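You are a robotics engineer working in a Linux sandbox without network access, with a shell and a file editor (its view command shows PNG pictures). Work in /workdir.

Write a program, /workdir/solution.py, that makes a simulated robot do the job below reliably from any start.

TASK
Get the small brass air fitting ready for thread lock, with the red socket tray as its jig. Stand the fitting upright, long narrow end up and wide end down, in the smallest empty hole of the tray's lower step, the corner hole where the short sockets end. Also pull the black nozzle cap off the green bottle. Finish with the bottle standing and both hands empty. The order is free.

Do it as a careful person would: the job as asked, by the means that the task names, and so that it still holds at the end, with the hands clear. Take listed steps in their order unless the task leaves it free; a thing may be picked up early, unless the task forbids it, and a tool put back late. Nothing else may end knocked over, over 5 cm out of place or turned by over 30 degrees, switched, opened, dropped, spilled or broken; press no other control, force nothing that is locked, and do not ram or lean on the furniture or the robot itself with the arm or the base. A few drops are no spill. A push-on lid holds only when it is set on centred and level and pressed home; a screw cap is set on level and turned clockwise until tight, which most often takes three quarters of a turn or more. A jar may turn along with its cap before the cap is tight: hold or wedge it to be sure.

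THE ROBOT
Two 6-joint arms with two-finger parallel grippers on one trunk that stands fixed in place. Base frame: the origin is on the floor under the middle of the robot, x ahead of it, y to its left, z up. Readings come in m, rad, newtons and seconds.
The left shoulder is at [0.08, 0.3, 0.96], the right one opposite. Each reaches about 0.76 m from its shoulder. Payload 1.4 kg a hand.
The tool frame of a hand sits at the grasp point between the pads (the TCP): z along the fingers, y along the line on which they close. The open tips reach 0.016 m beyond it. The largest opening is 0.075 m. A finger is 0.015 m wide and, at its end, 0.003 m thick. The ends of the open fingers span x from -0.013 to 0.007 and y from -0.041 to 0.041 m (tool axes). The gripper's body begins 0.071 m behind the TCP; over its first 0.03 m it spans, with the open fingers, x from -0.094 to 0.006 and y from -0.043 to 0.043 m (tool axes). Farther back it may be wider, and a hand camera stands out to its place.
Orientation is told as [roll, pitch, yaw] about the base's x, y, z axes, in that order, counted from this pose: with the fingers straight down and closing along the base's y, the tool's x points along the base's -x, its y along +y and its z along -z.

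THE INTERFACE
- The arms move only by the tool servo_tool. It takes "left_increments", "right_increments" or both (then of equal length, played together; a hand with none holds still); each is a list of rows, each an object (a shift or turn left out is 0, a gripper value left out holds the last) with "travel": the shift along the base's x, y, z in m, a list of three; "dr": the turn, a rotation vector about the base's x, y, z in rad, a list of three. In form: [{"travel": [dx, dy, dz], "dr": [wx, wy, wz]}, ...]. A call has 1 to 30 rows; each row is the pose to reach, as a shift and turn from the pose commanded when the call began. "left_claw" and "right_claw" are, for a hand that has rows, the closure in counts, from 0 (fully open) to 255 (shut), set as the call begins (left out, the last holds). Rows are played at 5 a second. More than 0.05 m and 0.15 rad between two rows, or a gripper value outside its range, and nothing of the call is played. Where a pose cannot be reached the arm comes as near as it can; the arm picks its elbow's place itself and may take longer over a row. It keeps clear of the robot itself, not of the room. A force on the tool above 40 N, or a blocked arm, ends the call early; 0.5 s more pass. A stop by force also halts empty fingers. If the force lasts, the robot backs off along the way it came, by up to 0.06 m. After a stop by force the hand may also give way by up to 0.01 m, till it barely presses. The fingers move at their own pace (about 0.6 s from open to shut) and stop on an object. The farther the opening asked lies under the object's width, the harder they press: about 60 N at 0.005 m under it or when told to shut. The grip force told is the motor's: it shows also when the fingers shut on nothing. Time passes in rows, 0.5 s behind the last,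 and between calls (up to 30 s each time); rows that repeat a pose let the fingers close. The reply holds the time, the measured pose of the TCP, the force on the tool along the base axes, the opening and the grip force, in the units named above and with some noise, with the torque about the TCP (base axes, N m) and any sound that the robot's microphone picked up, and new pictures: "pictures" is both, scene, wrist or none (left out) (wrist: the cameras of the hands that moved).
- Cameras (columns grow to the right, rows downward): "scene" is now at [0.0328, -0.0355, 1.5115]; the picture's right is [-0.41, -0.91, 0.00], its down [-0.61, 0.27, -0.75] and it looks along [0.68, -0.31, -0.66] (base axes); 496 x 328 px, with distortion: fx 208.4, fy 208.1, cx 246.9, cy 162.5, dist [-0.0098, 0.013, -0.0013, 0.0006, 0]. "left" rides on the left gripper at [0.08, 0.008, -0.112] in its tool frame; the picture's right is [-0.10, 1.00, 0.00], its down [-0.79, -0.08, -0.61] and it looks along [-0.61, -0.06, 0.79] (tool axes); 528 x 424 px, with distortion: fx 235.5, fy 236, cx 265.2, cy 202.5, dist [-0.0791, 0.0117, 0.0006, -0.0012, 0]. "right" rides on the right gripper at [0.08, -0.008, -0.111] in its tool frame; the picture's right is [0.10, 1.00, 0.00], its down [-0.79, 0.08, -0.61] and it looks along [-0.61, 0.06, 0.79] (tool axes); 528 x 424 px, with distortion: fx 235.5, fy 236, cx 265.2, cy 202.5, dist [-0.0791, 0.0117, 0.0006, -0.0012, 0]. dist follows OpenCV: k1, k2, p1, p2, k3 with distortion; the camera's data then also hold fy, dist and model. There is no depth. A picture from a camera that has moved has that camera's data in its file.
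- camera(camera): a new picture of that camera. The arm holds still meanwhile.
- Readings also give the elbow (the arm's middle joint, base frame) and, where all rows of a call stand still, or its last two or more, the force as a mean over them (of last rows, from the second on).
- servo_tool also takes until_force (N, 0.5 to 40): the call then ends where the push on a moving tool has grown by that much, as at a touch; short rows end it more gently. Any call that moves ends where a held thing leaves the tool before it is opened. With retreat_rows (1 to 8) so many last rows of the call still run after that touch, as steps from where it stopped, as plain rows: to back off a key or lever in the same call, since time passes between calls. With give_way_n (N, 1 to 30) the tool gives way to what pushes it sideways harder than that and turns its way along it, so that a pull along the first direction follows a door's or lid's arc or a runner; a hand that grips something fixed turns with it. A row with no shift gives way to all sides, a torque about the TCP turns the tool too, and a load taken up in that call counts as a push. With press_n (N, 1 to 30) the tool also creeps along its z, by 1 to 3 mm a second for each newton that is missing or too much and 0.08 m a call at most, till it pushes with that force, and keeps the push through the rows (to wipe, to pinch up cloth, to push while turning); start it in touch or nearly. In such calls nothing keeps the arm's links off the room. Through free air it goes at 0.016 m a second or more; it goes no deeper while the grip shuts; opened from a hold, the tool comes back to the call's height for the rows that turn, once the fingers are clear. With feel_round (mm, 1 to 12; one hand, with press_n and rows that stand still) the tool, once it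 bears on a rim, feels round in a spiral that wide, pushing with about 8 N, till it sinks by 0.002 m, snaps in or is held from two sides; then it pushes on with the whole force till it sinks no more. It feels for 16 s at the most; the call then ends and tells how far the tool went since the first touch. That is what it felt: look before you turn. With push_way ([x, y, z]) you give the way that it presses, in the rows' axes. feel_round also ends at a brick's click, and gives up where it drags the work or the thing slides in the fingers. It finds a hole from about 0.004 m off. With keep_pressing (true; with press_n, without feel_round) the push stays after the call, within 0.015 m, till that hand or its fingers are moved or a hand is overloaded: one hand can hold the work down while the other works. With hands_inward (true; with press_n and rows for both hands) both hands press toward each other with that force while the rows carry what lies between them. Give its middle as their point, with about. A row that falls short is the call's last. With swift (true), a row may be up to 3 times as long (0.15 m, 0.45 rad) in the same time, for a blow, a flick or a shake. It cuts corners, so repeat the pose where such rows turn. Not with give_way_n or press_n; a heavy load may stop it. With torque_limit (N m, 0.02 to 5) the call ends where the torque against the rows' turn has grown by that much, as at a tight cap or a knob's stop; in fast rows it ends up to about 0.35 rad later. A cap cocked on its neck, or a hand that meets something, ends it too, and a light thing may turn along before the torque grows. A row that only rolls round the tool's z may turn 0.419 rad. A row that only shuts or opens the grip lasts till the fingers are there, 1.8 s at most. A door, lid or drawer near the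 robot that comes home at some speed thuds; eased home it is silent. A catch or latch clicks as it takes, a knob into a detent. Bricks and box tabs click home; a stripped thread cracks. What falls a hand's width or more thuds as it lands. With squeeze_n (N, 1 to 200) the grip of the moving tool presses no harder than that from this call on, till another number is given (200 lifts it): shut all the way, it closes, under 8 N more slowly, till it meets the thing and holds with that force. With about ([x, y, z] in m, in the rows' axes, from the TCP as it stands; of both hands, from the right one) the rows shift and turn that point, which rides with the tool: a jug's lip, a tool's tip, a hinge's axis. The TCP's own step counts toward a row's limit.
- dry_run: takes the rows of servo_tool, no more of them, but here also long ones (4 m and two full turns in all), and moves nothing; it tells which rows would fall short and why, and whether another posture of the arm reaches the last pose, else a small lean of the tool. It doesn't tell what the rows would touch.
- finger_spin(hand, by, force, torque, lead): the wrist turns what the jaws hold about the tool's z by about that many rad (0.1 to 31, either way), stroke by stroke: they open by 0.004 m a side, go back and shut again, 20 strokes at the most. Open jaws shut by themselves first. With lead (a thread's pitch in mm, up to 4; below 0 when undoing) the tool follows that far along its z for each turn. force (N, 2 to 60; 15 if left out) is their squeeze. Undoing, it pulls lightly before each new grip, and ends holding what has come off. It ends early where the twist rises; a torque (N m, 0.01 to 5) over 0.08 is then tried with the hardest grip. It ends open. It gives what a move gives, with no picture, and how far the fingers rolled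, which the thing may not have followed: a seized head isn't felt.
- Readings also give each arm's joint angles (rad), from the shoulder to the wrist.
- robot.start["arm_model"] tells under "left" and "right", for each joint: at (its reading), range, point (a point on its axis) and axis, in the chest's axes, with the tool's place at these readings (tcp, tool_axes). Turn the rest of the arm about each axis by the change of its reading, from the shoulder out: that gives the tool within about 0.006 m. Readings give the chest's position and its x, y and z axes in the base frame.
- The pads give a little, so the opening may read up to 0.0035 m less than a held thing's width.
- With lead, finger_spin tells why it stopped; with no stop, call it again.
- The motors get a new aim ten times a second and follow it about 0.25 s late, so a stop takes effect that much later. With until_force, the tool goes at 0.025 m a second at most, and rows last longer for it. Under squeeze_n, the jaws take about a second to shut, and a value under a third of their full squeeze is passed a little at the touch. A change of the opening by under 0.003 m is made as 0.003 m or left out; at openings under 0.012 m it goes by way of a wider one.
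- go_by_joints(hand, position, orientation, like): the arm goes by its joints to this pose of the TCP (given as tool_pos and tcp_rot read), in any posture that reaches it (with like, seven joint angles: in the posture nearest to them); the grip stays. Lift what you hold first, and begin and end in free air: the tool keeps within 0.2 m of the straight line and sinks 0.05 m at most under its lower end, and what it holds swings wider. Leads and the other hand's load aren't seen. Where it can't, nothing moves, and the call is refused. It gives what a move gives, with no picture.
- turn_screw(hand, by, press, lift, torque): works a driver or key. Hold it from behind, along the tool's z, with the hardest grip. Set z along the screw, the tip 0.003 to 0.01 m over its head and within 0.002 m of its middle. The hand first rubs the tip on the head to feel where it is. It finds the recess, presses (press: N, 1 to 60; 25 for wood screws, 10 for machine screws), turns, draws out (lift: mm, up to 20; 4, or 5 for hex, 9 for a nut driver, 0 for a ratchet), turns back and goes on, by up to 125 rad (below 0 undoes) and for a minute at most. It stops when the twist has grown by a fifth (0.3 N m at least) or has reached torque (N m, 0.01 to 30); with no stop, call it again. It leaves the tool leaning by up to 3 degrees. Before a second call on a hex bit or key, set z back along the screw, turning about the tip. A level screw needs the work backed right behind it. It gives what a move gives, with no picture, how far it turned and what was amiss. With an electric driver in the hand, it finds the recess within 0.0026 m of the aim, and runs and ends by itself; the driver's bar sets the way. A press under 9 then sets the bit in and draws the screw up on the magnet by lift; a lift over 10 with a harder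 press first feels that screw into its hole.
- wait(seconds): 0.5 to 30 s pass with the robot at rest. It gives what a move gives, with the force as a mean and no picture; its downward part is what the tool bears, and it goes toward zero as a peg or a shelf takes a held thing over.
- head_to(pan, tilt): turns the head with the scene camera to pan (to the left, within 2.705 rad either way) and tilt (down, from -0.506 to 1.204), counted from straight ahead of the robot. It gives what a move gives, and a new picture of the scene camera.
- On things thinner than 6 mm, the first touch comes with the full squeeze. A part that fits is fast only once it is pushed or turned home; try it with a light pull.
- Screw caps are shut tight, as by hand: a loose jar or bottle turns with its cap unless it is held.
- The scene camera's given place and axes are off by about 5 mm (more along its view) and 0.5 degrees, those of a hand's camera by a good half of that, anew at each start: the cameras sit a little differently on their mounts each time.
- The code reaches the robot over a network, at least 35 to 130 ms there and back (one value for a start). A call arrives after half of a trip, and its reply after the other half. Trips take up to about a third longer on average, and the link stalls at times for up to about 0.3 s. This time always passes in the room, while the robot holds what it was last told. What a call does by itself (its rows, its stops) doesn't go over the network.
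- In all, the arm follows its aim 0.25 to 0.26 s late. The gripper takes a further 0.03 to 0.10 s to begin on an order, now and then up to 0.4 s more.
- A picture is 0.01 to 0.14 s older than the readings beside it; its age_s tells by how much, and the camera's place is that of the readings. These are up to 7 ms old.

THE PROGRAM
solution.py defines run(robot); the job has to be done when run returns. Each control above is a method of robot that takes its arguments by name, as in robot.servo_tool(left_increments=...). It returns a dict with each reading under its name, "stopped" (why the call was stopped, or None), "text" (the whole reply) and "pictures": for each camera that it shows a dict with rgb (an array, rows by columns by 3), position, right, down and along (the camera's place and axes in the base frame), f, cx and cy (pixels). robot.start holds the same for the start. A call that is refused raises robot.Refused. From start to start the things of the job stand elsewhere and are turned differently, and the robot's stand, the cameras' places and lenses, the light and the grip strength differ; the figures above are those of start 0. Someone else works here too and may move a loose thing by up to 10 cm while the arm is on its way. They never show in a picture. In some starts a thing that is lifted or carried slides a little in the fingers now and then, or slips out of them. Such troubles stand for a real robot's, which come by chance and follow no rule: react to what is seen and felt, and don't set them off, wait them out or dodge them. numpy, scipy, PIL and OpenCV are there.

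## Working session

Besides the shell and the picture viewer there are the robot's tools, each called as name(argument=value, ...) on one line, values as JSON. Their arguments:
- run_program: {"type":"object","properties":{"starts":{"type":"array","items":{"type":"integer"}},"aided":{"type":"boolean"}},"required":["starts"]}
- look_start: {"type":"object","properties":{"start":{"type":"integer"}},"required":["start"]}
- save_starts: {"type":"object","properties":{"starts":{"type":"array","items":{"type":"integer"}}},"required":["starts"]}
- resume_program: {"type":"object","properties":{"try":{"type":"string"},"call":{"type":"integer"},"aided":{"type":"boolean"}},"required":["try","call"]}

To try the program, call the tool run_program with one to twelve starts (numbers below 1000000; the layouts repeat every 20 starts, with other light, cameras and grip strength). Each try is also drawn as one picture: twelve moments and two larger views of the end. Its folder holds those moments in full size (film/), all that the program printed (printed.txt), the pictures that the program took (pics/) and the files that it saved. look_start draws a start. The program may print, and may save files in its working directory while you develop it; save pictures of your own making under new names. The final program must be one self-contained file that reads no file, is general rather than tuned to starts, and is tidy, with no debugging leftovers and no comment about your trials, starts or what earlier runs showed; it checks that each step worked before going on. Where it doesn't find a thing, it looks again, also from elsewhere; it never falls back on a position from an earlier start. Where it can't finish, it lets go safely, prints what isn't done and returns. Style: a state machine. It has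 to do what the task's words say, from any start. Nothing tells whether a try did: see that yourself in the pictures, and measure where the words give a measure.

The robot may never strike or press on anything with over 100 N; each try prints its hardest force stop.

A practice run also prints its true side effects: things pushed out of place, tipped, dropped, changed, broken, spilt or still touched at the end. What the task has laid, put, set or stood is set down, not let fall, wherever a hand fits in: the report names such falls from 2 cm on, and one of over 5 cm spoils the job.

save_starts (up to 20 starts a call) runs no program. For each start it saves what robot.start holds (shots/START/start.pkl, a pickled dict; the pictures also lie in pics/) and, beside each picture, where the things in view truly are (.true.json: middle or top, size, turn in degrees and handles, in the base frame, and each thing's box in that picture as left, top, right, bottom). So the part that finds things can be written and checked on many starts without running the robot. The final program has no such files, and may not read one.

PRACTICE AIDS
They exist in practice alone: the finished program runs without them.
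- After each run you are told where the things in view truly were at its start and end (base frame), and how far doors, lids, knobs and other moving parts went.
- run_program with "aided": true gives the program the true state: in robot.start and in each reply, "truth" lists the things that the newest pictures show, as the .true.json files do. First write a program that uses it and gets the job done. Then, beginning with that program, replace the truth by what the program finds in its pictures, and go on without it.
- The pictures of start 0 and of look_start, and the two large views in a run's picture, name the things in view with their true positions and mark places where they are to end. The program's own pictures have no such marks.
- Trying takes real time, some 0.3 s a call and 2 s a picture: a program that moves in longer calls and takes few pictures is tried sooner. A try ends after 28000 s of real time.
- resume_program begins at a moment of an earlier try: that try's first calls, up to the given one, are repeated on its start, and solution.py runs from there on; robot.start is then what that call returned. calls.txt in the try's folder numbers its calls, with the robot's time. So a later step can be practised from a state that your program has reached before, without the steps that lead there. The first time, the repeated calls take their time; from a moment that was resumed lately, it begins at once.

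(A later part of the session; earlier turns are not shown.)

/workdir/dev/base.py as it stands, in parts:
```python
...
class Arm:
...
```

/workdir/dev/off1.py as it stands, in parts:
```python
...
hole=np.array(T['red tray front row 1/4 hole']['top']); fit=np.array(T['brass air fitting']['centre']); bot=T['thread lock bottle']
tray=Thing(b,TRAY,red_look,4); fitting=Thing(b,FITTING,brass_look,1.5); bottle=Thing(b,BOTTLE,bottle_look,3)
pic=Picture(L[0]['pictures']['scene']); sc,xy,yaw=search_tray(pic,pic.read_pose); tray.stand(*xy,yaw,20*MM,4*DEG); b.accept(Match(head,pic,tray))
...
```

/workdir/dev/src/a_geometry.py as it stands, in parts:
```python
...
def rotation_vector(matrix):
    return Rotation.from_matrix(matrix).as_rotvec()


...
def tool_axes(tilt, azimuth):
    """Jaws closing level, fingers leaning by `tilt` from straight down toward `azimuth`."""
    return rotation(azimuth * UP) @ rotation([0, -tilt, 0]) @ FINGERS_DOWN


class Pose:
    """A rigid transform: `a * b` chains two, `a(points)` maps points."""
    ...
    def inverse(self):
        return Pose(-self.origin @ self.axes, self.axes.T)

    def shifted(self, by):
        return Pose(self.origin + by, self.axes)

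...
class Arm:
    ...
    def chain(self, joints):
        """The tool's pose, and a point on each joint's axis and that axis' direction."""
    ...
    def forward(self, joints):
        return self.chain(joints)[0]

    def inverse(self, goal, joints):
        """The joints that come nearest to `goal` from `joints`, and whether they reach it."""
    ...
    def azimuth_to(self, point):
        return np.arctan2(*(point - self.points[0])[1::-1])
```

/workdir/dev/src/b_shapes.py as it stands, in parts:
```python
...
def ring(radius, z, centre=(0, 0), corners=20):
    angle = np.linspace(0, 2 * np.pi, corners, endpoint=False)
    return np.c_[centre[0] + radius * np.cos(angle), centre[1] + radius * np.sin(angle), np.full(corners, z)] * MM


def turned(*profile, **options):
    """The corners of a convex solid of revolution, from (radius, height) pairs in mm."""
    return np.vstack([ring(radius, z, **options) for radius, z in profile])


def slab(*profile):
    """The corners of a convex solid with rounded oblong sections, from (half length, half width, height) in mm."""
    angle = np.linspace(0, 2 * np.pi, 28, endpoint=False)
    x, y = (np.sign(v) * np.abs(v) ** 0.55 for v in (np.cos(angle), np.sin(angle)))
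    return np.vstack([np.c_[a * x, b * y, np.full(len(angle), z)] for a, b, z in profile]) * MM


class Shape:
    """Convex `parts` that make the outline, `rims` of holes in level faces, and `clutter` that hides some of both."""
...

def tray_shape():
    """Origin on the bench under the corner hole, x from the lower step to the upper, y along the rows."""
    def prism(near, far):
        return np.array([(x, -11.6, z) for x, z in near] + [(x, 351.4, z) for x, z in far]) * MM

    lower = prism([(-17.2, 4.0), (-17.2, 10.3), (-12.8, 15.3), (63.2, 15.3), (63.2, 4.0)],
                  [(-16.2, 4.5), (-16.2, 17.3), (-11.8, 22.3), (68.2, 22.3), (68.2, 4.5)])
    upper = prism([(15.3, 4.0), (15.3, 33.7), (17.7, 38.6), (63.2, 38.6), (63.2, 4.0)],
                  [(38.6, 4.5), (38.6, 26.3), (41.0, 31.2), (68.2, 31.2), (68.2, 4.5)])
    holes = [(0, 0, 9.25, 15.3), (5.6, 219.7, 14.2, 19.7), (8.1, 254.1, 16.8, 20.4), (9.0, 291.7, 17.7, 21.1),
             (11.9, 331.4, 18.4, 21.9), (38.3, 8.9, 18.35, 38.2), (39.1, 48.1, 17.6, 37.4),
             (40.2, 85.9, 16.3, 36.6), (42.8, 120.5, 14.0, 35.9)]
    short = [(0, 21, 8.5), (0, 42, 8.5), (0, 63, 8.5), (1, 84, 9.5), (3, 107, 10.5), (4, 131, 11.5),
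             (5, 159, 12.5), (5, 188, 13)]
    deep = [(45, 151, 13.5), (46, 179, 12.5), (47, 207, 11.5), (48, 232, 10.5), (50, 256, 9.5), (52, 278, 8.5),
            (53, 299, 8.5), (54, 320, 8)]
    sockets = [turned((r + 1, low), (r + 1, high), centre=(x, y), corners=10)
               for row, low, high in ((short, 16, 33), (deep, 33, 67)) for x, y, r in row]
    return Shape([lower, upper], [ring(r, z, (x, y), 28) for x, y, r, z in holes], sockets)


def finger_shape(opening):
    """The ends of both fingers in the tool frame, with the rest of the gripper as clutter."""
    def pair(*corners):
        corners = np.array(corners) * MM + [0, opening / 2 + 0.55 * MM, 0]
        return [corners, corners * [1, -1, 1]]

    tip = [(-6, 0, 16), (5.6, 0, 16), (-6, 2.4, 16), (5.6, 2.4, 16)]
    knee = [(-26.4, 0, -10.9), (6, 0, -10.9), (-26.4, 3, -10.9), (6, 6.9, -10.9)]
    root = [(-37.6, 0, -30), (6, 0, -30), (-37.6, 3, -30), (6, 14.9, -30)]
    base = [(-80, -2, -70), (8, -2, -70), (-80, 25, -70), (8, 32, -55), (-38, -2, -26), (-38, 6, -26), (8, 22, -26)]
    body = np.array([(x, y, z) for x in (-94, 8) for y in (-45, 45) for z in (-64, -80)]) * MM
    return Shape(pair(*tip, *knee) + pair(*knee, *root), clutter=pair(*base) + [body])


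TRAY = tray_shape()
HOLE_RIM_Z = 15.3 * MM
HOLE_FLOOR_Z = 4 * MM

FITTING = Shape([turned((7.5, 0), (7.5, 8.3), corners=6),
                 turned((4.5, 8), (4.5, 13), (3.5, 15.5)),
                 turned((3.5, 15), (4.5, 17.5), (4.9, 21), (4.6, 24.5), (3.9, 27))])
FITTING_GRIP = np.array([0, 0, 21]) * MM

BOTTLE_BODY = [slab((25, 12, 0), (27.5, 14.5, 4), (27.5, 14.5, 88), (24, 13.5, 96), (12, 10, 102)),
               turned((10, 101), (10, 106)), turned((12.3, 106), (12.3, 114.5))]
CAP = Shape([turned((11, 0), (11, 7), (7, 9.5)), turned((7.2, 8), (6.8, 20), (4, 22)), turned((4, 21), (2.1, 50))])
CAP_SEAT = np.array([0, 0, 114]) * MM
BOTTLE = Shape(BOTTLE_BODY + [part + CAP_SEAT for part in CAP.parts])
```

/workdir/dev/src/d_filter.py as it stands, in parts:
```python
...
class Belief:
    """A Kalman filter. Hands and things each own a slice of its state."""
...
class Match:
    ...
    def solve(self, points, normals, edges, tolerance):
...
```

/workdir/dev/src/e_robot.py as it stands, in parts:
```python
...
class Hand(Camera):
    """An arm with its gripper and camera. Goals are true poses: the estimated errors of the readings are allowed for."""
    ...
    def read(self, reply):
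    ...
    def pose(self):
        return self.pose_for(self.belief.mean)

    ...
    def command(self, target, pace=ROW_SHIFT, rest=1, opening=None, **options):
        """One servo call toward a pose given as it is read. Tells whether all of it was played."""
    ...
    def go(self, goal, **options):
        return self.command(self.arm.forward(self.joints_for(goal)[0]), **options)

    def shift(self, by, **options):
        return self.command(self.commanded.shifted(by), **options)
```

```bash
cd /workdir/dev; python3 - <<'E'
import json,glob
for s in (1,2,3,4,10):
    for f in glob.glob(f'../shots/{s}/pics/*.true.json'):
        for t in json.load(open(f))['things']:
            if 'brass' in t['name']: print(s,f[-20:],t)
E
python3 - <<'E'
import pickle
L=pickle.load(open('/workdir/runs/003_start10/log.pkl','rb'))
for i in (6,7,8,9,10,11): print(i,[t for t in L[i]['truth'] if 'brass' in t['name']])
E
```

```text
1 /000_scene.true.json {'name': 'brass air fitting', 'centre': [0.503, -0.213, 0.913], 'size': [0.015, 0.013, 0.027], 'yaw': 67.0, 'tilt': 0, 'foot_top_z': [0.9, 0.927], 'box': [295, 147, 300, 154]}
1 /000_right.true.json {'name': 'brass air fitting', 'centre': [0.503, -0.213, 0.913], 'size': [0.015, 0.013, 0.027], 'yaw': 67.0, 'tilt': 0, 'foot_top_z': [0.9, 0.927]}
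1 s/000_left.true.json {'name': 'brass air fitting', 'centre': [0.503, -0.213, 0.913], 'size': [0.015, 0.013, 0.027], 'yaw': 67.0, 'tilt': 0, 'foot_top_z': [0.9, 0.927]}
2 /000_scene.true.json {'name': 'brass air fitting', 'centre': [0.506, -0.372, 0.913], 'size': [0.015, 0.013, 0.027], 'yaw': 156.0, 'tilt': 0, 'foot_top_z': [0.9, 0.927], 'box': [305, 164, 309, 171]}
2 /000_right.true.json {'name': 'brass air fitting', 'centre': [0.506, -0.372, 0.913], 'size': [0.015, 0.013, 0.027], 'yaw': 156.0, 'tilt': 0, 'foot_top_z': [0.9, 0.927], 'box': [420, 360, 442, 389]}
2 s/000_left.true.json {'name': 'brass air fitting', 'centre': [0.506, -0.372, 0.913], 'size': [0.015, 0.013, 0.027], 'yaw': 156.0, 'tilt': 0, 'foot_top_z': [0.9, 0.927]}
3 /000_scene.true.json {'name': 'brass air fitting', 'centre': [0.531, -0.161, 0.913], 'size': [0.015, 0.013, 0.027], 'yaw': 10.0, 'tilt': 0, 'foot_top_z': [0.9, 0.927], 'box': [230, 170, 235, 178]}
3 /000_right.true.json {'name': 'brass air fitting', 'centre': [0.531, -0.161, 0.913], 'size': [0.015, 0.013, 0.027], 'yaw': 10.0, 'tilt': 0, 'foot_top_z': [0.9, 0.927], 'box': [408, 288, 415, 298]}
3 s/000_left.true.json {'name': 'brass air fitting', 'centre': [0.531, -0.161, 0.913], 'size': [0.015, 0.013, 0.027], 'yaw': 10.0, 'tilt': 0, 'foot_top_z': [0.9, 0.927], 'box': [4, 261, 21, 279]}
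4 /000_scene.true.json {'name': 'brass air fitting', 'centre': [0.531, -0.05, 0.913], 'size': [0.015, 0.013, 0.027], 'yaw': -43.0, 'tilt': 0, 'foot_top_z': [0.9, 0.927], 'box': [343, 207, 349, 216]}
4 /000_right.true.json {'name': 'brass air fitting', 'centre': [0.531, -0.05, 0.913], 'size': [0.015, 0.013, 0.027], 'yaw': -43.0, 'tilt': 0, 'foot_top_z': [0.9, 0.927], 'box': [450, 273, 464, 289]}
4 s/000_left.true.json {'name': 'brass air fitting', 'centre': [0.531, -0.05, 0.913], 'size': [0.015, 0.013, 0.027], 'yaw': -43.0, 'tilt': 0, 'foot_top_z': [0.9, 0.927], 'box': [96, 260, 111, 276]}
10 /000_scene.true.json {'name': 'brass air fitting', 'centre': [0.509, -0.212, 0.913], 'size': [0.015, 0.013, 0.027], 'yaw': 173.0, 'tilt': 0, 'foot_top_z': [0.9, 0.927], 'box': [276, 194, 281, 202]}
10 /000_right.true.json {'name': 'brass air fitting', 'centre': [0.509, -0.212, 0.913], 'size': [0.015, 0.013, 0.027], 'yaw': 173.0, 'tilt': 0, 'foot_top_z': [0.9, 0.927]}
10 s/000_left.true.json {'name': 'brass air fitting', 'centre': [0.509, -0.212, 0.913], 'size': [0.015, 0.013, 0.027], 'yaw': 173.0, 'tilt': 0, 'foot_top_z': [0.9, 0.927], 'box': [-3, 272, 16, 290]}
6 [{'name': 'brass air fitting', 'centre': [0.509, -0.212, 0.913], 'size': [0.015, 0.013, 0.027], 'yaw': 173.0, 'tilt': 0, 'foot_top_z': [0.9, 0.927]}]
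7 [{'name': 'brass air fitting', 'centre': [0.509, -0.212, 0.913], 'size': [0.015, 0.013, 0.027], 'yaw': 173.0, 'tilt': 0, 'foot_top_z': [0.9, 0.927]}]
8 [{'name': 'brass air fitting', 'centre': [0.509, -0.212, 0.913], 'size': [0.015, 0.013, 0.027], 'yaw': 173.0, 'tilt': 0, 'foot_top_z': [0.9, 0.927]}]
9 [{'name': 'brass air fitting', 'centre': [0.509, -0.212, 0.913], 'size': [0.015, 0.013, 0.027], 'yaw': 173.0, 'tilt': 0, 'foot_top_z': [0.9, 0.927]}]
10 [{'name': 'brass air fitting', 'centre': [0.509, -0.212, 0.913], 'size': [0.015, 0.013, 0.027], 'yaw': 173.0, 'tilt': 0, 'foot_top_z': [0.9, 0.927]}]
11 [{'name': 'brass air fitting', 'centre': [0.509, -0.212, 0.913], 'size': [0.015, 0.013, 0.027], 'yaw': 173.0, 'tilt': 0, 'foot_top_z': [0.9, 0.927]}]
```

View /workdir/pics/fit.png

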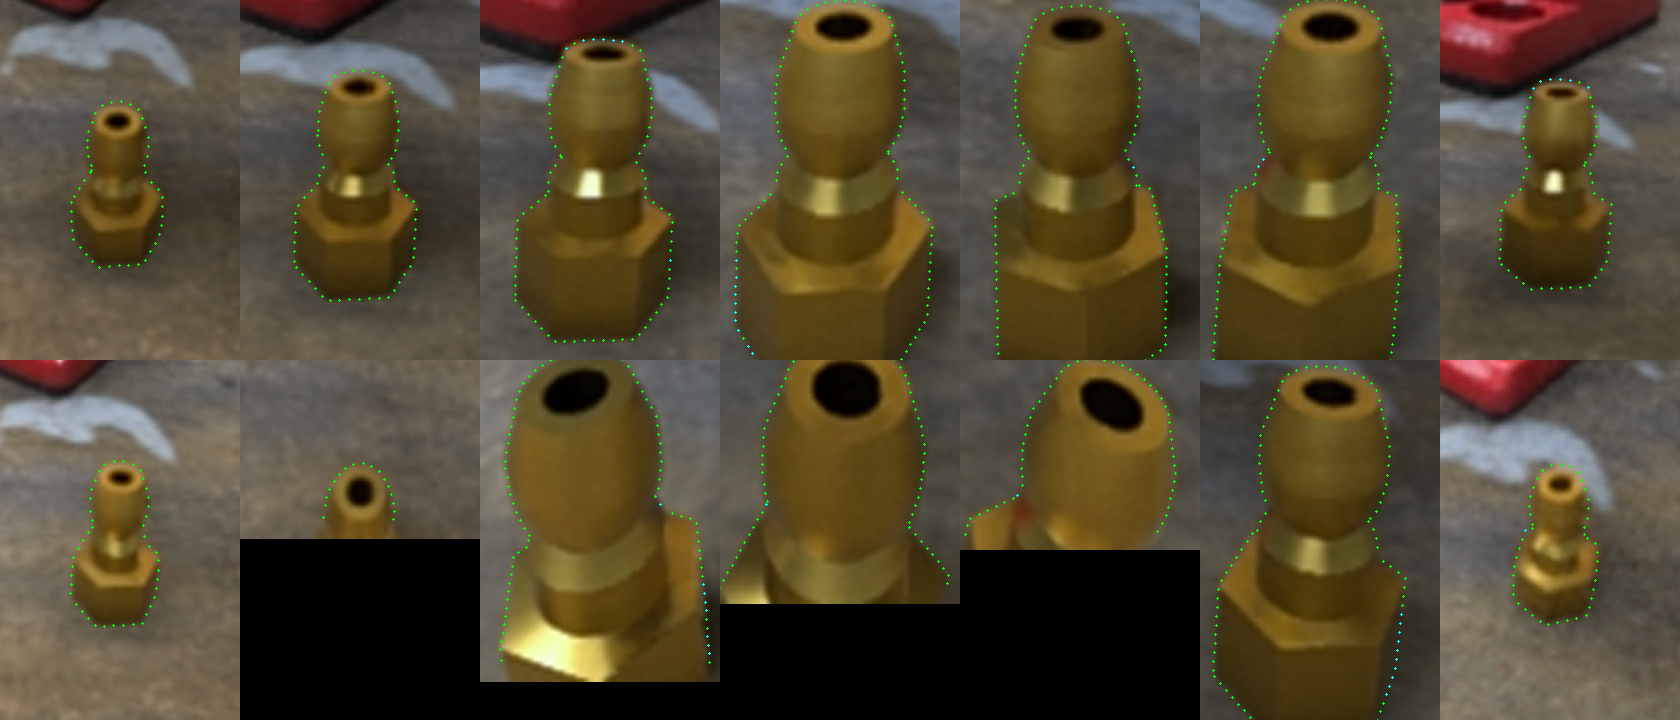

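```bash
cd /workdir/dev; sed -i 's/^tray=Thing(b,TRAY/import os\nSC=float(os.environ.get("SC",1)); TRAY=Shape([p*SC for p in TRAY.parts],[p*SC for p in TRAY.rims],[p*SC for p in TRAY.clutter])\ntray=Thing(b,TRAY/' off1.py; for sc in 1 0.99 0.98 0.97; do for r in 003_start10 006_start3; do SC=$sc python3 off1.py $r > /tmp/o.txt; echo $sc $(grep -o "tray n[0-9]* s[0-9.]* u[0-9.]*" /tmp/o.txt | awk '{s+=substr($3,2);u+=substr($4,2)^2}END{print s/NR,u}') $(grep "tray \[" /tmp/o.txt | sed -n '17p' | cut -c1-150); done; done
```

```text
1 0.865 49.81 tray [-13. -2.2] -15.8 fit-tray [-1.9 0.5] bot [2.9 5. ] 5.3 off [-0.8 0. 0.2 5.1 -0.5 0.6] play [ 3.8 -0.9 -3.3] mount [ 0. 0.3 1. -
1 0.8325 94.37 tray [ 8.2 -1.9] -15.2 fit-tray [-1.1 -0.4] bot [-0.8 1.8] -4.5 off [-0.6 0.1 -0.5 -0. -0.6 -0.2] play [-1.6 0.6 -1.8] mount [ 2.7 0.7 -2.3
0.99 0.862 49.01 tray [-14.8 -1.6] -15.7 fit-tray [-1.2 0.7] bot [3. 3.2] 5.4 off [-0.7 0.2 0.2 5.1 -0.6 0.6] play [ 3.1 -0.8 -3.1] mount [ 0. 0.3 1. -
0.99 0.836875 81.28 tray [ 6.4 -1.3] -15.0 fit-tray [-0.5 -0.2] bot [-0.2 1.2] -4.6 off [-0.4 0.2 -0.5 -0.1 -0.4 0. ] play [-2. -0.1 -1. ] mount [ 2.4 0.8 -2.2
0.98 0.8615 54.89 tray [-16.7 -1.2] -15.5 fit-tray [-0.5 0.9] bot [3.1 1.2] 4.0 off [-0.6 0.3 0.1 5.1 -0.7 0.6] play [ 2.1 -0.5 -3. ] mount [-0. 0.2 1.1 -
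0.98 0.837188 108.9 tray [ 4.4 -2.1] -14.9 fit-tray [-0.1 0.1] bot [0.8 0.8] -4.4 off [-0.4 0.2 -0.2 -0.2 -0.4 0.1] play [-2.3 -0.7 0.1] mount [ 2.6 0.7 -2.1 0
0.97 0.861 66.43 tray [-18.5 -1. ] -15.4 fit-tray [0.2 1.1] bot [ 3.2 -0.7] 4.8 off [-0.5 0.4 0.2 5.1 -0.7 0.7] play [ 1.4 -0.5 -2.6] mount [-0.1 0.2 1.2 -
0.97 0.832813 127.38 tray [ 1.7 -1.4] -14.8 fit-tray [0.6 0.3] bot [1.9 0.6] -5.5 off [-0.3 0.3 -0.2 -0.4 -0.2 0.4] play [-3.6 0. 1.5] mount [ 2.2 0.7 -2. 0.5
```

```bash
cd /workdir/dev; for r in 003_start10 006_start3; do SC=0.98 python3 off1.py $r x > /tmp/o.txt; done; python3 shapefit.py fit 003_start10 006_start3 | tail -3; python3 shapefit.py bot 003_start10 006_start3 | tail -4
```

```text
[ 8.1   9.1   4.97 13.79  3.51 15.98  4.96 18.32  5.32 21.9   4.71 24.43  3.89 27.25] [-0.17  0.2  -0.26  0.2 ] [ 0.2 -1.8] mad 0.174
[[ 0.3  0.3  0.6  0.4  0.2  0.2  0.1  0.3  0.2 -0.5  0.1  0.7  0.3  0.4  0.3  0.4  0.2 -1.1  0.5  0.3  0.1  0.5]
 [-0.2 -0.6 -0.6 -0.3 -0.2 -0.1 -0.2  0.   0.9  0.1  0.1  0.1 -0.1  0.   0.1 -0.1  0.1 -0.2 -0.4 -0.   0.4  0.2]]
[  0.7   26.55  14.08  89.24  24.4   12.24  96.55  12.72   8.33 102.58  12.3  106.   114.    10.72 119.91   7.28 122.24   6.26 132.91   3.97 135.92   1.8  162.8   24.81
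  13.53] [0.2  0.2  0.48 0.24] [0.  0.4] mad 0.345
[[ 0.1  0.2  0.4  0.2 -1.1 -0.9 -1.2 -0.1 -0.6  0.3  0.1  1.1 -0.4  0.9]
 [ 1.5  0.2  2.   0.9 -0.6 -0.6 -1.2  0.6 -0.3 -0.3 -0.4 -1.  -0.1 -1.5]]
```

```bash
cd /workdir/dev; python3 - <<'E'
import numpy as np,re
s=open('src/b_shapes.py').read()
old=s[s.index('def tray_shape'):s.index('def finger_shape')]
new='''def tray_shape():
    """Origin on the bench under the corner hole, x from the lower step to the upper, y along the rows."""
    def prism(near, far):
        return np.array([(x, -11.4, z) for x, z in near] + [(x, 344.4, z) for x, z in far]) * MM

    lower = prism([(-16.9, 3.9), (-16.9, 10.1), (-12.5, 15.0), (61.9, 15.0), (61.9, 3.9)],
                  [(-15.9, 4.4), (-15.9, 17.0), (-11.6, 21.9), (66.8, 21.9), (66.8, 4.4)])
    upper = prism([(15.0, 3.9), (15.0, 33.0), (17.3, 37.8), (61.9, 37.8), (61.9, 3.9)],
                  [(37.8, 4.4), (37.8, 25.8), (40.2, 30.6), (66.8, 30.6), (66.8, 4.4)])
    holes = [(0, 0, 9.07, 15.0), (5.5, 215.3, 13.9, 19.3), (7.9, 249.0, 16.5, 20.0), (8.8, 285.9, 17.3, 20.7),
             (11.7, 324.8, 18.0, 21.5), (37.5, 8.7, 18.0, 37.4), (38.3, 47.1, 17.2, 36.7),
             (39.4, 84.2, 16.0, 35.9), (41.9, 118.1, 13.7, 35.2)]
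    short = [(0, 21, 8.5), (0, 42, 8.5), (0, 62, 8.5), (1, 84, 9.5), (3, 106, 10.5), (4, 131, 11.5),
             (5, 156, 12.5), (5, 184, 13)]
    deep = [(44, 148, 13.5), (45, 175, 12.5), (46, 203, 11.5), (47, 227, 10.5), (49, 251, 9.5), (51, 272, 8.5),
            (52, 293, 8.5), (53, 314, 8)]
    sockets = [turned((r + 1, low), (r + 1, high), centre=(x, y), corners=10)
               for row, low, high in ((short, 16, 33), (deep, 33, 66)) for x, y, r in row]
    return Shape([lower, upper], [ring(r, z, (x, y), 28) for x, y, r, z in holes], sockets)


'''
s=s.replace(old,new)
s=s[:s.index('TRAY = tray_shape()')]+'''TRAY = tray_shape()
HOLE_RIM_Z = 15 * MM
HOLE_FLOOR_Z = 4 * MM

FITTING = Shape([turned((7.95, 0), (7.95, 9.0), corners=6),
                 turned((4.8, 8), (4.8, 13.7), (3.4, 16.1)),
                 turned((3.4, 15.7), (4.8, 18.3), (5.15, 21.8), (4.6, 24.4), (3.8, 27.1))])
FITTING_GRIP = np.array([0, 0, 21.5]) * MM

CAP = Shape([turned((10.8, 0), (10.8, 6.3), (7.3, 8.6)), turned((7.3, 6), (6.3, 19.3), (4, 22.3)),
             turned((4, 19), (4, 22.3), (1.85, 49.5))])
CAP_SEAT = np.array([0, 0, 114]) * MM
BOTTLE_BODY = slab((25, 13.5, 0), (26.8, 14.2, 4), (26.8, 14.2, 89.4), (24.5, 12.3, 96.7), (12.8, 8.4, 102.7))
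BOTTLE = Shape([BOTTLE_BODY] + [part + CAP_SEAT for part in CAP.parts], clutter=[turned((13, 105), (13, 114))])


'''
s=s.replace('** 0.55','** 0.7')
open('src/b_shapes.py','w').write(s)
E
cat > build.sh <<'E'
#!/bin/bash
# build.sh [extra dev files...]
cd /workdir/dev; cat src/*.py "$@" > ../solution.py; python3 -m py_compile ../solution.py && rm -rf ../__pycache__
E
chmod +x build.sh; printf '\n\n' >> src/e_robot.py; printf '\n\n' >> src/f_search.py
cat > ex6.py <<'E'
def truth(rep,name):
    for t in rep.get('truth',[]):
        if t['name']==name: return t
def run(robot):
    b=Belief(); h=Hand(robot,b,'right'); rng=np.random.default_rng(0)
    hole=np.array(truth(robot.start,'red tray front row 1/4 hole')['top'])
    h.go(Pose(np.r_[h.pose.origin[:2],0.995],tool_axes(15*DEG,0)))
    home=Pose(hole+[-0.06,-0.05,0.08],tool_axes(42*DEG,0.05))
    out={}
    def weighted(miss,turn):
        tool,P,D=h.arm.chain(h.joints)
        J=np.r_[np.cross(D,tool.origin-P).T,0.03*D.T]
        W=np.diag([1,0.1,1,1,1,1])
        return W@np.linalg.solve(W@J.T@J@W+1e-4*np.eye(6),W@J.T@np.r_[miss,0.03*turn])
    for name in 'ABCD':
        h.go(home); R=[]
        for k in range(8):
            goal=home.shifted(rng.normal(size=3)*2.5*MM); E=[]
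            for i in range(7):
                miss=goal.origin-h.pose.origin; turn=rotation_vector(goal.axes@h.pose.axes.T); E.append(np.r_[miss*1e3,turn/DEG])
                qc=h.arm.inverse(h.commanded,h.joints)[0]
                if name=='A': h.shift(miss*[0.8,0.8,0.5],rest=0)
                else:
                    dq=weighted(miss,turn); lead=qc-h.joints
                    if name=='B': qc=qc+0.8*dq
                    if name=='C': qc=qc+0.8*dq-0.6*lead*(lead*dq<0)
                    if name=='D': qc=qc+1.2*dq-0.4*lead
                    h.command(h.arm.forward(qc),rest=0)
            R.append(E)
        out[name]=R; R=np.array(R)
        print(name); print(np.sqrt((R**2).mean(0)).T.round(1)[[0,1,2,4]])
E
./build.sh ex6.py
```

```text
(no output)
```

run_program(starts=[0,10], aided=true)

```text
start 0: the program ran to its end; ended at 183 s after 229 calls; force stops 0; side effects: none; picture: runs/007_start0/film.png
truly, at the start (base frame, m): red tray front row 1/4 hole top [0.637, -0.176, 0.904], turned -105.0 degrees; thread lock bottle middle [0.52, 0.086, 0.975], turned 80.0 degrees; nozzle cap middle [0.52, 0.086, 1.039], turned 80.0 degrees; short socket middle [0.643, -0.156, 0.917], turned -111.0 degrees; short socket middle [0.649, -0.136, 0.917], turned -131.0 degrees; short socket middle [0.654, -0.116, 0.917], turned -107.0 degrees; short socket middle [0.66, -0.095, 0.917], turned -139.0 degrees; short socket middle [0.668, -0.074, 0.918], turned -35.0 degrees; large drive adapter middle [0.743, -0.224, 0.922], turned -62.0 degrees; short socket middle [0.675, -0.05, 0.918], turned -109.0 degrees
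truly, at the end (base frame, m): brass air fitting middle [0.567, -0.335, 0.913], turned 58.0 degrees; red tray front row 1/4 hole top [0.637, -0.176, 0.904], turned -105.0 degrees; thread lock bottle middle [0.52, 0.086, 0.975], turned 80.0 degrees; short socket middle [0.643, -0.156, 0.917], turned -111.0 degrees; short socket middle [0.649, -0.136, 0.917], turned -131.0 degrees; short socket middle [0.654, -0.116, 0.917], turned -107.0 degrees; short socket middle [0.66, -0.095, 0.917], turned -139.0 degrees; small drive adapter middle [0.737, -0.245, 0.917], turned -64.0 degrees; large drive adapter middle [0.743, -0.224, 0.922], turned -62.0 degrees; short socket middle [0.751, -0.205, 0.917], turned -152.0 degrees; short socket middle [0.668, -0.074, 0.918], turned -35.0 degrees; short socket middle [0.756, -0.185, 0.917], turned 16.0 degrees; short socket middle [0.762, -0.163, 0.917], turned 66.0 degrees; short socket middle [0.675, -0.05, 0.918], turned -109.0 degrees; deep socket middle [0.783, -0.25, 0.935], turned 36.0 degrees; short socket middle [0.767, -0.143, 0.917], turned -142.0 degrees
A
[[3.6 1.3 0.6 0.5 0.8 0.7 0.5]
 [3.  1.8 0.9 0.5 0.6 0.6 0.5]
 [2.8 5.  3.9 2.6 2.5 1.4 1.5]
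 [0.4 0.5 0.5 0.5 0.6 0.6 0.5]]
B
[[3.3 1.4 0.9 0.6 0.5 0.5 0.4]
 [2.4 1.4 1.1 0.7 0.5 0.5 0.6]
 [3.5 2.6 2.  1.4 1.2 1.2 1.3]
 [0.7 0.6 0.7 0.7 0.8 0.7 0.8]]
C
[[5.4 1.7 0.5 0.5 0.7 0.5 0.4]
 [2.8 1.4 0.9 0.7 0.5 0.2 0.3]
 [3.4 2.1 1.3 1.5 1.6 1.  0.8]
 [0.8 0.6 0.9 0.9 1.  0.9 0.9]]
D
[[3.8 1.  0.8 0.6 0.5 0.3 0.3]
 [4.  1.6 0.6 0.5 0.4 0.6 0.4]
 [3.9 1.5 0.9 0.6 0.7 0.6 0.7]
 [0.6 0.6 0.5 0.5 0.5 0.6 0.6]]

start 10: the program ran to its end; ended at 190 s after 229 calls; force stops 0; side effects: none; picture: runs/007_start10/film.png
truly, at the start (base frame, m): brass air fitting middle [0.509, -0.212, 0.913], turned 173.0 degrees; red tray front row 1/4 hole top [0.587, -0.176, 0.904], turned -105.0 degrees; thread lock bottle middle [0.519, 0.108, 0.975], turned -169.0 degrees; nozzle cap middle [0.519, 0.108, 1.039], turned -169.0 degrees; tester hex middle [0.453, -0.788, 0.95], turned to 0.0 degrees (shut 0.0, open 60.0); red peak pointer middle [0.498, -0.767, 0.946], turned to 0.0 degrees (shut 0.0, open 62.0); grease brush middle [0.441, 0.672, 0.903], turned -82.0 degrees
truly, at the end (base frame, m): brass air fitting middle [0.509, -0.212, 0.913], turned 173.0 degrees; red tray front row 1/4 hole top [0.587, -0.176, 0.904], turned -105.0 degrees; thread lock bottle middle [0.519, 0.108, 0.975], turned -169.0 degrees; short socket middle [0.593, -0.156, 0.917], turned -111.0 degrees; short socket middle [0.599, -0.136, 0.917], turned -131.0 degrees; short socket middle [0.604, -0.116, 0.917], turned -107.0 degrees; short socket middle [0.61, -0.095, 0.917], turned -139.0 degrees; small drive adapter middle [0.687, -0.245, 0.917], turned -64.0 degrees; large drive adapter middle [0.693, -0.224, 0.922], turned -62.0 degrees; short socket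 middle [0.701, -0.205, 0.917], turned -152.0 degrees; short socket middle [0.618, -0.074, 0.918], turned -35.0 degrees; short socket middle [0.706, -0.185, 0.917], turned 16.0 degrees; short socket middle [0.712, -0.163, 0.917], turned 66.0 degrees; short socket middle [0.625, -0.05, 0.918], turned -109.0 degrees; deep socket middle [0.733, -0.25, 0.935], turned 36.0 degrees; short socket middle [0.717, -0.143, 0.917], turned -142.0 degrees
truly, parts that move: tester hex turns from 0 (shut) to 60 (open) degrees: 0 at the start, 0 to 0 on the way, 0 at the end; red peak pointer turns from 0 (shut) to 62 (open) degrees: 0 at the start, 0 to 0 on the way, 0 at the end
A
[[3.7 1.9 1.  0.8 0.5 0.4 0.4]
 [2.9 1.5 0.6 0.4 0.3 0.5 0.3]
 [1.9 4.2 3.2 3.  2.  1.5 0.8]
 [0.5 0.5 0.3 0.5 0.4 0.4 0.5]]
B
[[3.7 1.8 0.7 0.7 0.5 0.7 0.5]
 [2.4 1.3 0.5 0.7 0.5 0.6 0.6]
 [3.3 1.8 1.8 1.5 1.2 1.  1.3]
 [0.6 0.5 0.7 0.9 0.8 0.8 0.7]]
C
[[5.3 1.6 1.  0.5 0.6 0.7 0.4]
 [2.8 1.5 0.7 0.5 0.5 0.4 0.4]
 [3.5 2.3 1.8 1.3 1.4 1.1 0.8]
 [0.8 0.8 0.9 1.  1.  0.9 0.9]]
D
[[3.8 1.6 1.  0.7 0.7 0.7 0.5]
 [4.1 0.7 0.3 0.5 0.4 0.5 0.4]
 [3.6 3.2 2.1 1.4 1.1 1.1 1. ]
 [0.6 0.7 0.6 0.7 0.6 0.7 0.6]]
```

```bash
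cd /workdir/dev; python3 - <<'E'
from core import *
st=pickle.load(open('../shots/0/start.pkl','rb')); arm=Arm(st,'right'); arm.low[2]=0.1
for hole in [(0.587,0.024),(0.587,-0.176),(0.637,-0.076),(0.637,-0.176),(0.637,-0.226),(0.687,-0.126),(0.687,-0.176)]:
    print(hole,'radial delta',round(arm.azimuth_to(np.r_[hole,0.9])/DEG+15))
    for d in (0,10,20,30,40):
        row=[]
        for t in (30,35,40,45,50,55):
            R=tool_axes(t*DEG,(d-15)*DEG); p=np.r_[hole,0.9+0.047]-R@[-0.001,0,0.0105]
            q,ok=arm.inverse(Pose(p,R),arm.rest); row.append('%.2f'%q[2] if ok else ' -- ')
        print('   ',d,row)
E
```

```text
(0.587, 0.024) radial delta 47
    0 [' -- ', ' -- ', ' -- ', ' -- ', ' -- ', '0.55']
    10 [' -- ', ' -- ', ' -- ', ' -- ', '0.67', '0.92']
    20 [' -- ', ' -- ', ' -- ', '0.60', '0.90', '1.10']
    30 [' -- ', ' -- ', ' -- ', '0.77', '1.02', '1.21']
    40 [' -- ', ' -- ', '0.40', '0.84', '1.08', '1.26']
(0.587, -0.176) radial delta 28
    0 ['0.76', '1.00', '1.18', '1.34', '1.47', '1.60']
    10 ['0.84', '1.07', '1.26', '1.41', '1.55', '1.68']
    20 ['0.89', '1.12', '1.30', '1.46', '1.60', '1.72']
    30 ['0.90', '1.13', '1.31', '1.47', '1.61', '1.73']
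    40 ['0.88', '1.11', '1.29', '1.45', '1.59', '1.71']
(0.637, -0.076) radial delta 36
    0 [' -- ', ' -- ', ' -- ', ' -- ', '0.67', '0.92']
    10 [' -- ', ' -- ', ' -- ', '0.60', '0.90', '1.10']
    20 [' -- ', ' -- ', ' -- ', '0.77', '1.02', '1.21']
    30 [' -- ', ' -- ', '0.39', '0.84', '1.08', '1.26']
    40 [' -- ', ' -- ', '0.41', '0.85', '1.08', '1.26']
(0.637, -0.176) radial delta 27
    0 [' -- ', ' -- ', '0.70', '0.96', '1.15', '1.31']
    10 [' -- ', '0.38', '0.83', '1.07', '1.25', '1.40']
    20 [' -- ', '0.53', '0.89', '1.12', '1.30', '1.45']
    30 [' -- ', '0.55', '0.90', '1.13', '1.31', '1.46']
    40 [' -- ', '0.47', '0.87', '1.10', '1.28', '1.43']
(0.637, -0.226) radial delta 22
    0 [' -- ', '0.53', '0.88', '1.10', '1.27', '1.42']
    10 [' -- ', '0.66', '0.96', '1.17', '1.34', '1.48']
    20 [' -- ', '0.70', '0.99', '1.20', '1.37', '1.51']
    30 [' -- ', '0.69', '0.98', '1.19', '1.36', '1.50']
    40 [' -- ', '0.61', '0.92', '1.14', '1.31', '1.45']
(0.687, -0.126) radial delta 31
    0 [' -- ', ' -- ', ' -- ', ' -- ', ' -- ', '0.65']
    10 [' -- ', ' -- ', ' -- ', ' -- ', '0.53', '0.87']
    20 [' -- ', ' -- ', ' -- ', ' -- ', '0.69', '0.97']
    30 [' -- ', ' -- ', ' -- ', ' -- ', '0.74', '1.00']
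    40 [' -- ', ' -- ', ' -- ', ' -- ', '0.70', '0.97']
(0.687, -0.176) radial delta 26
    0 [' -- ', ' -- ', ' -- ', ' -- ', '0.62', '0.91']
    10 [' -- ', ' -- ', ' -- ', '0.24', '0.80', '1.03']
    20 [' -- ', ' -- ', ' -- ', '0.51', '0.88', '1.09']
    30 [' -- ', ' -- ', ' -- ', '0.52', '0.88', '1.10']
    40 [' -- ', ' -- ', ' -- ', '0.37', '0.83', '1.05']
```

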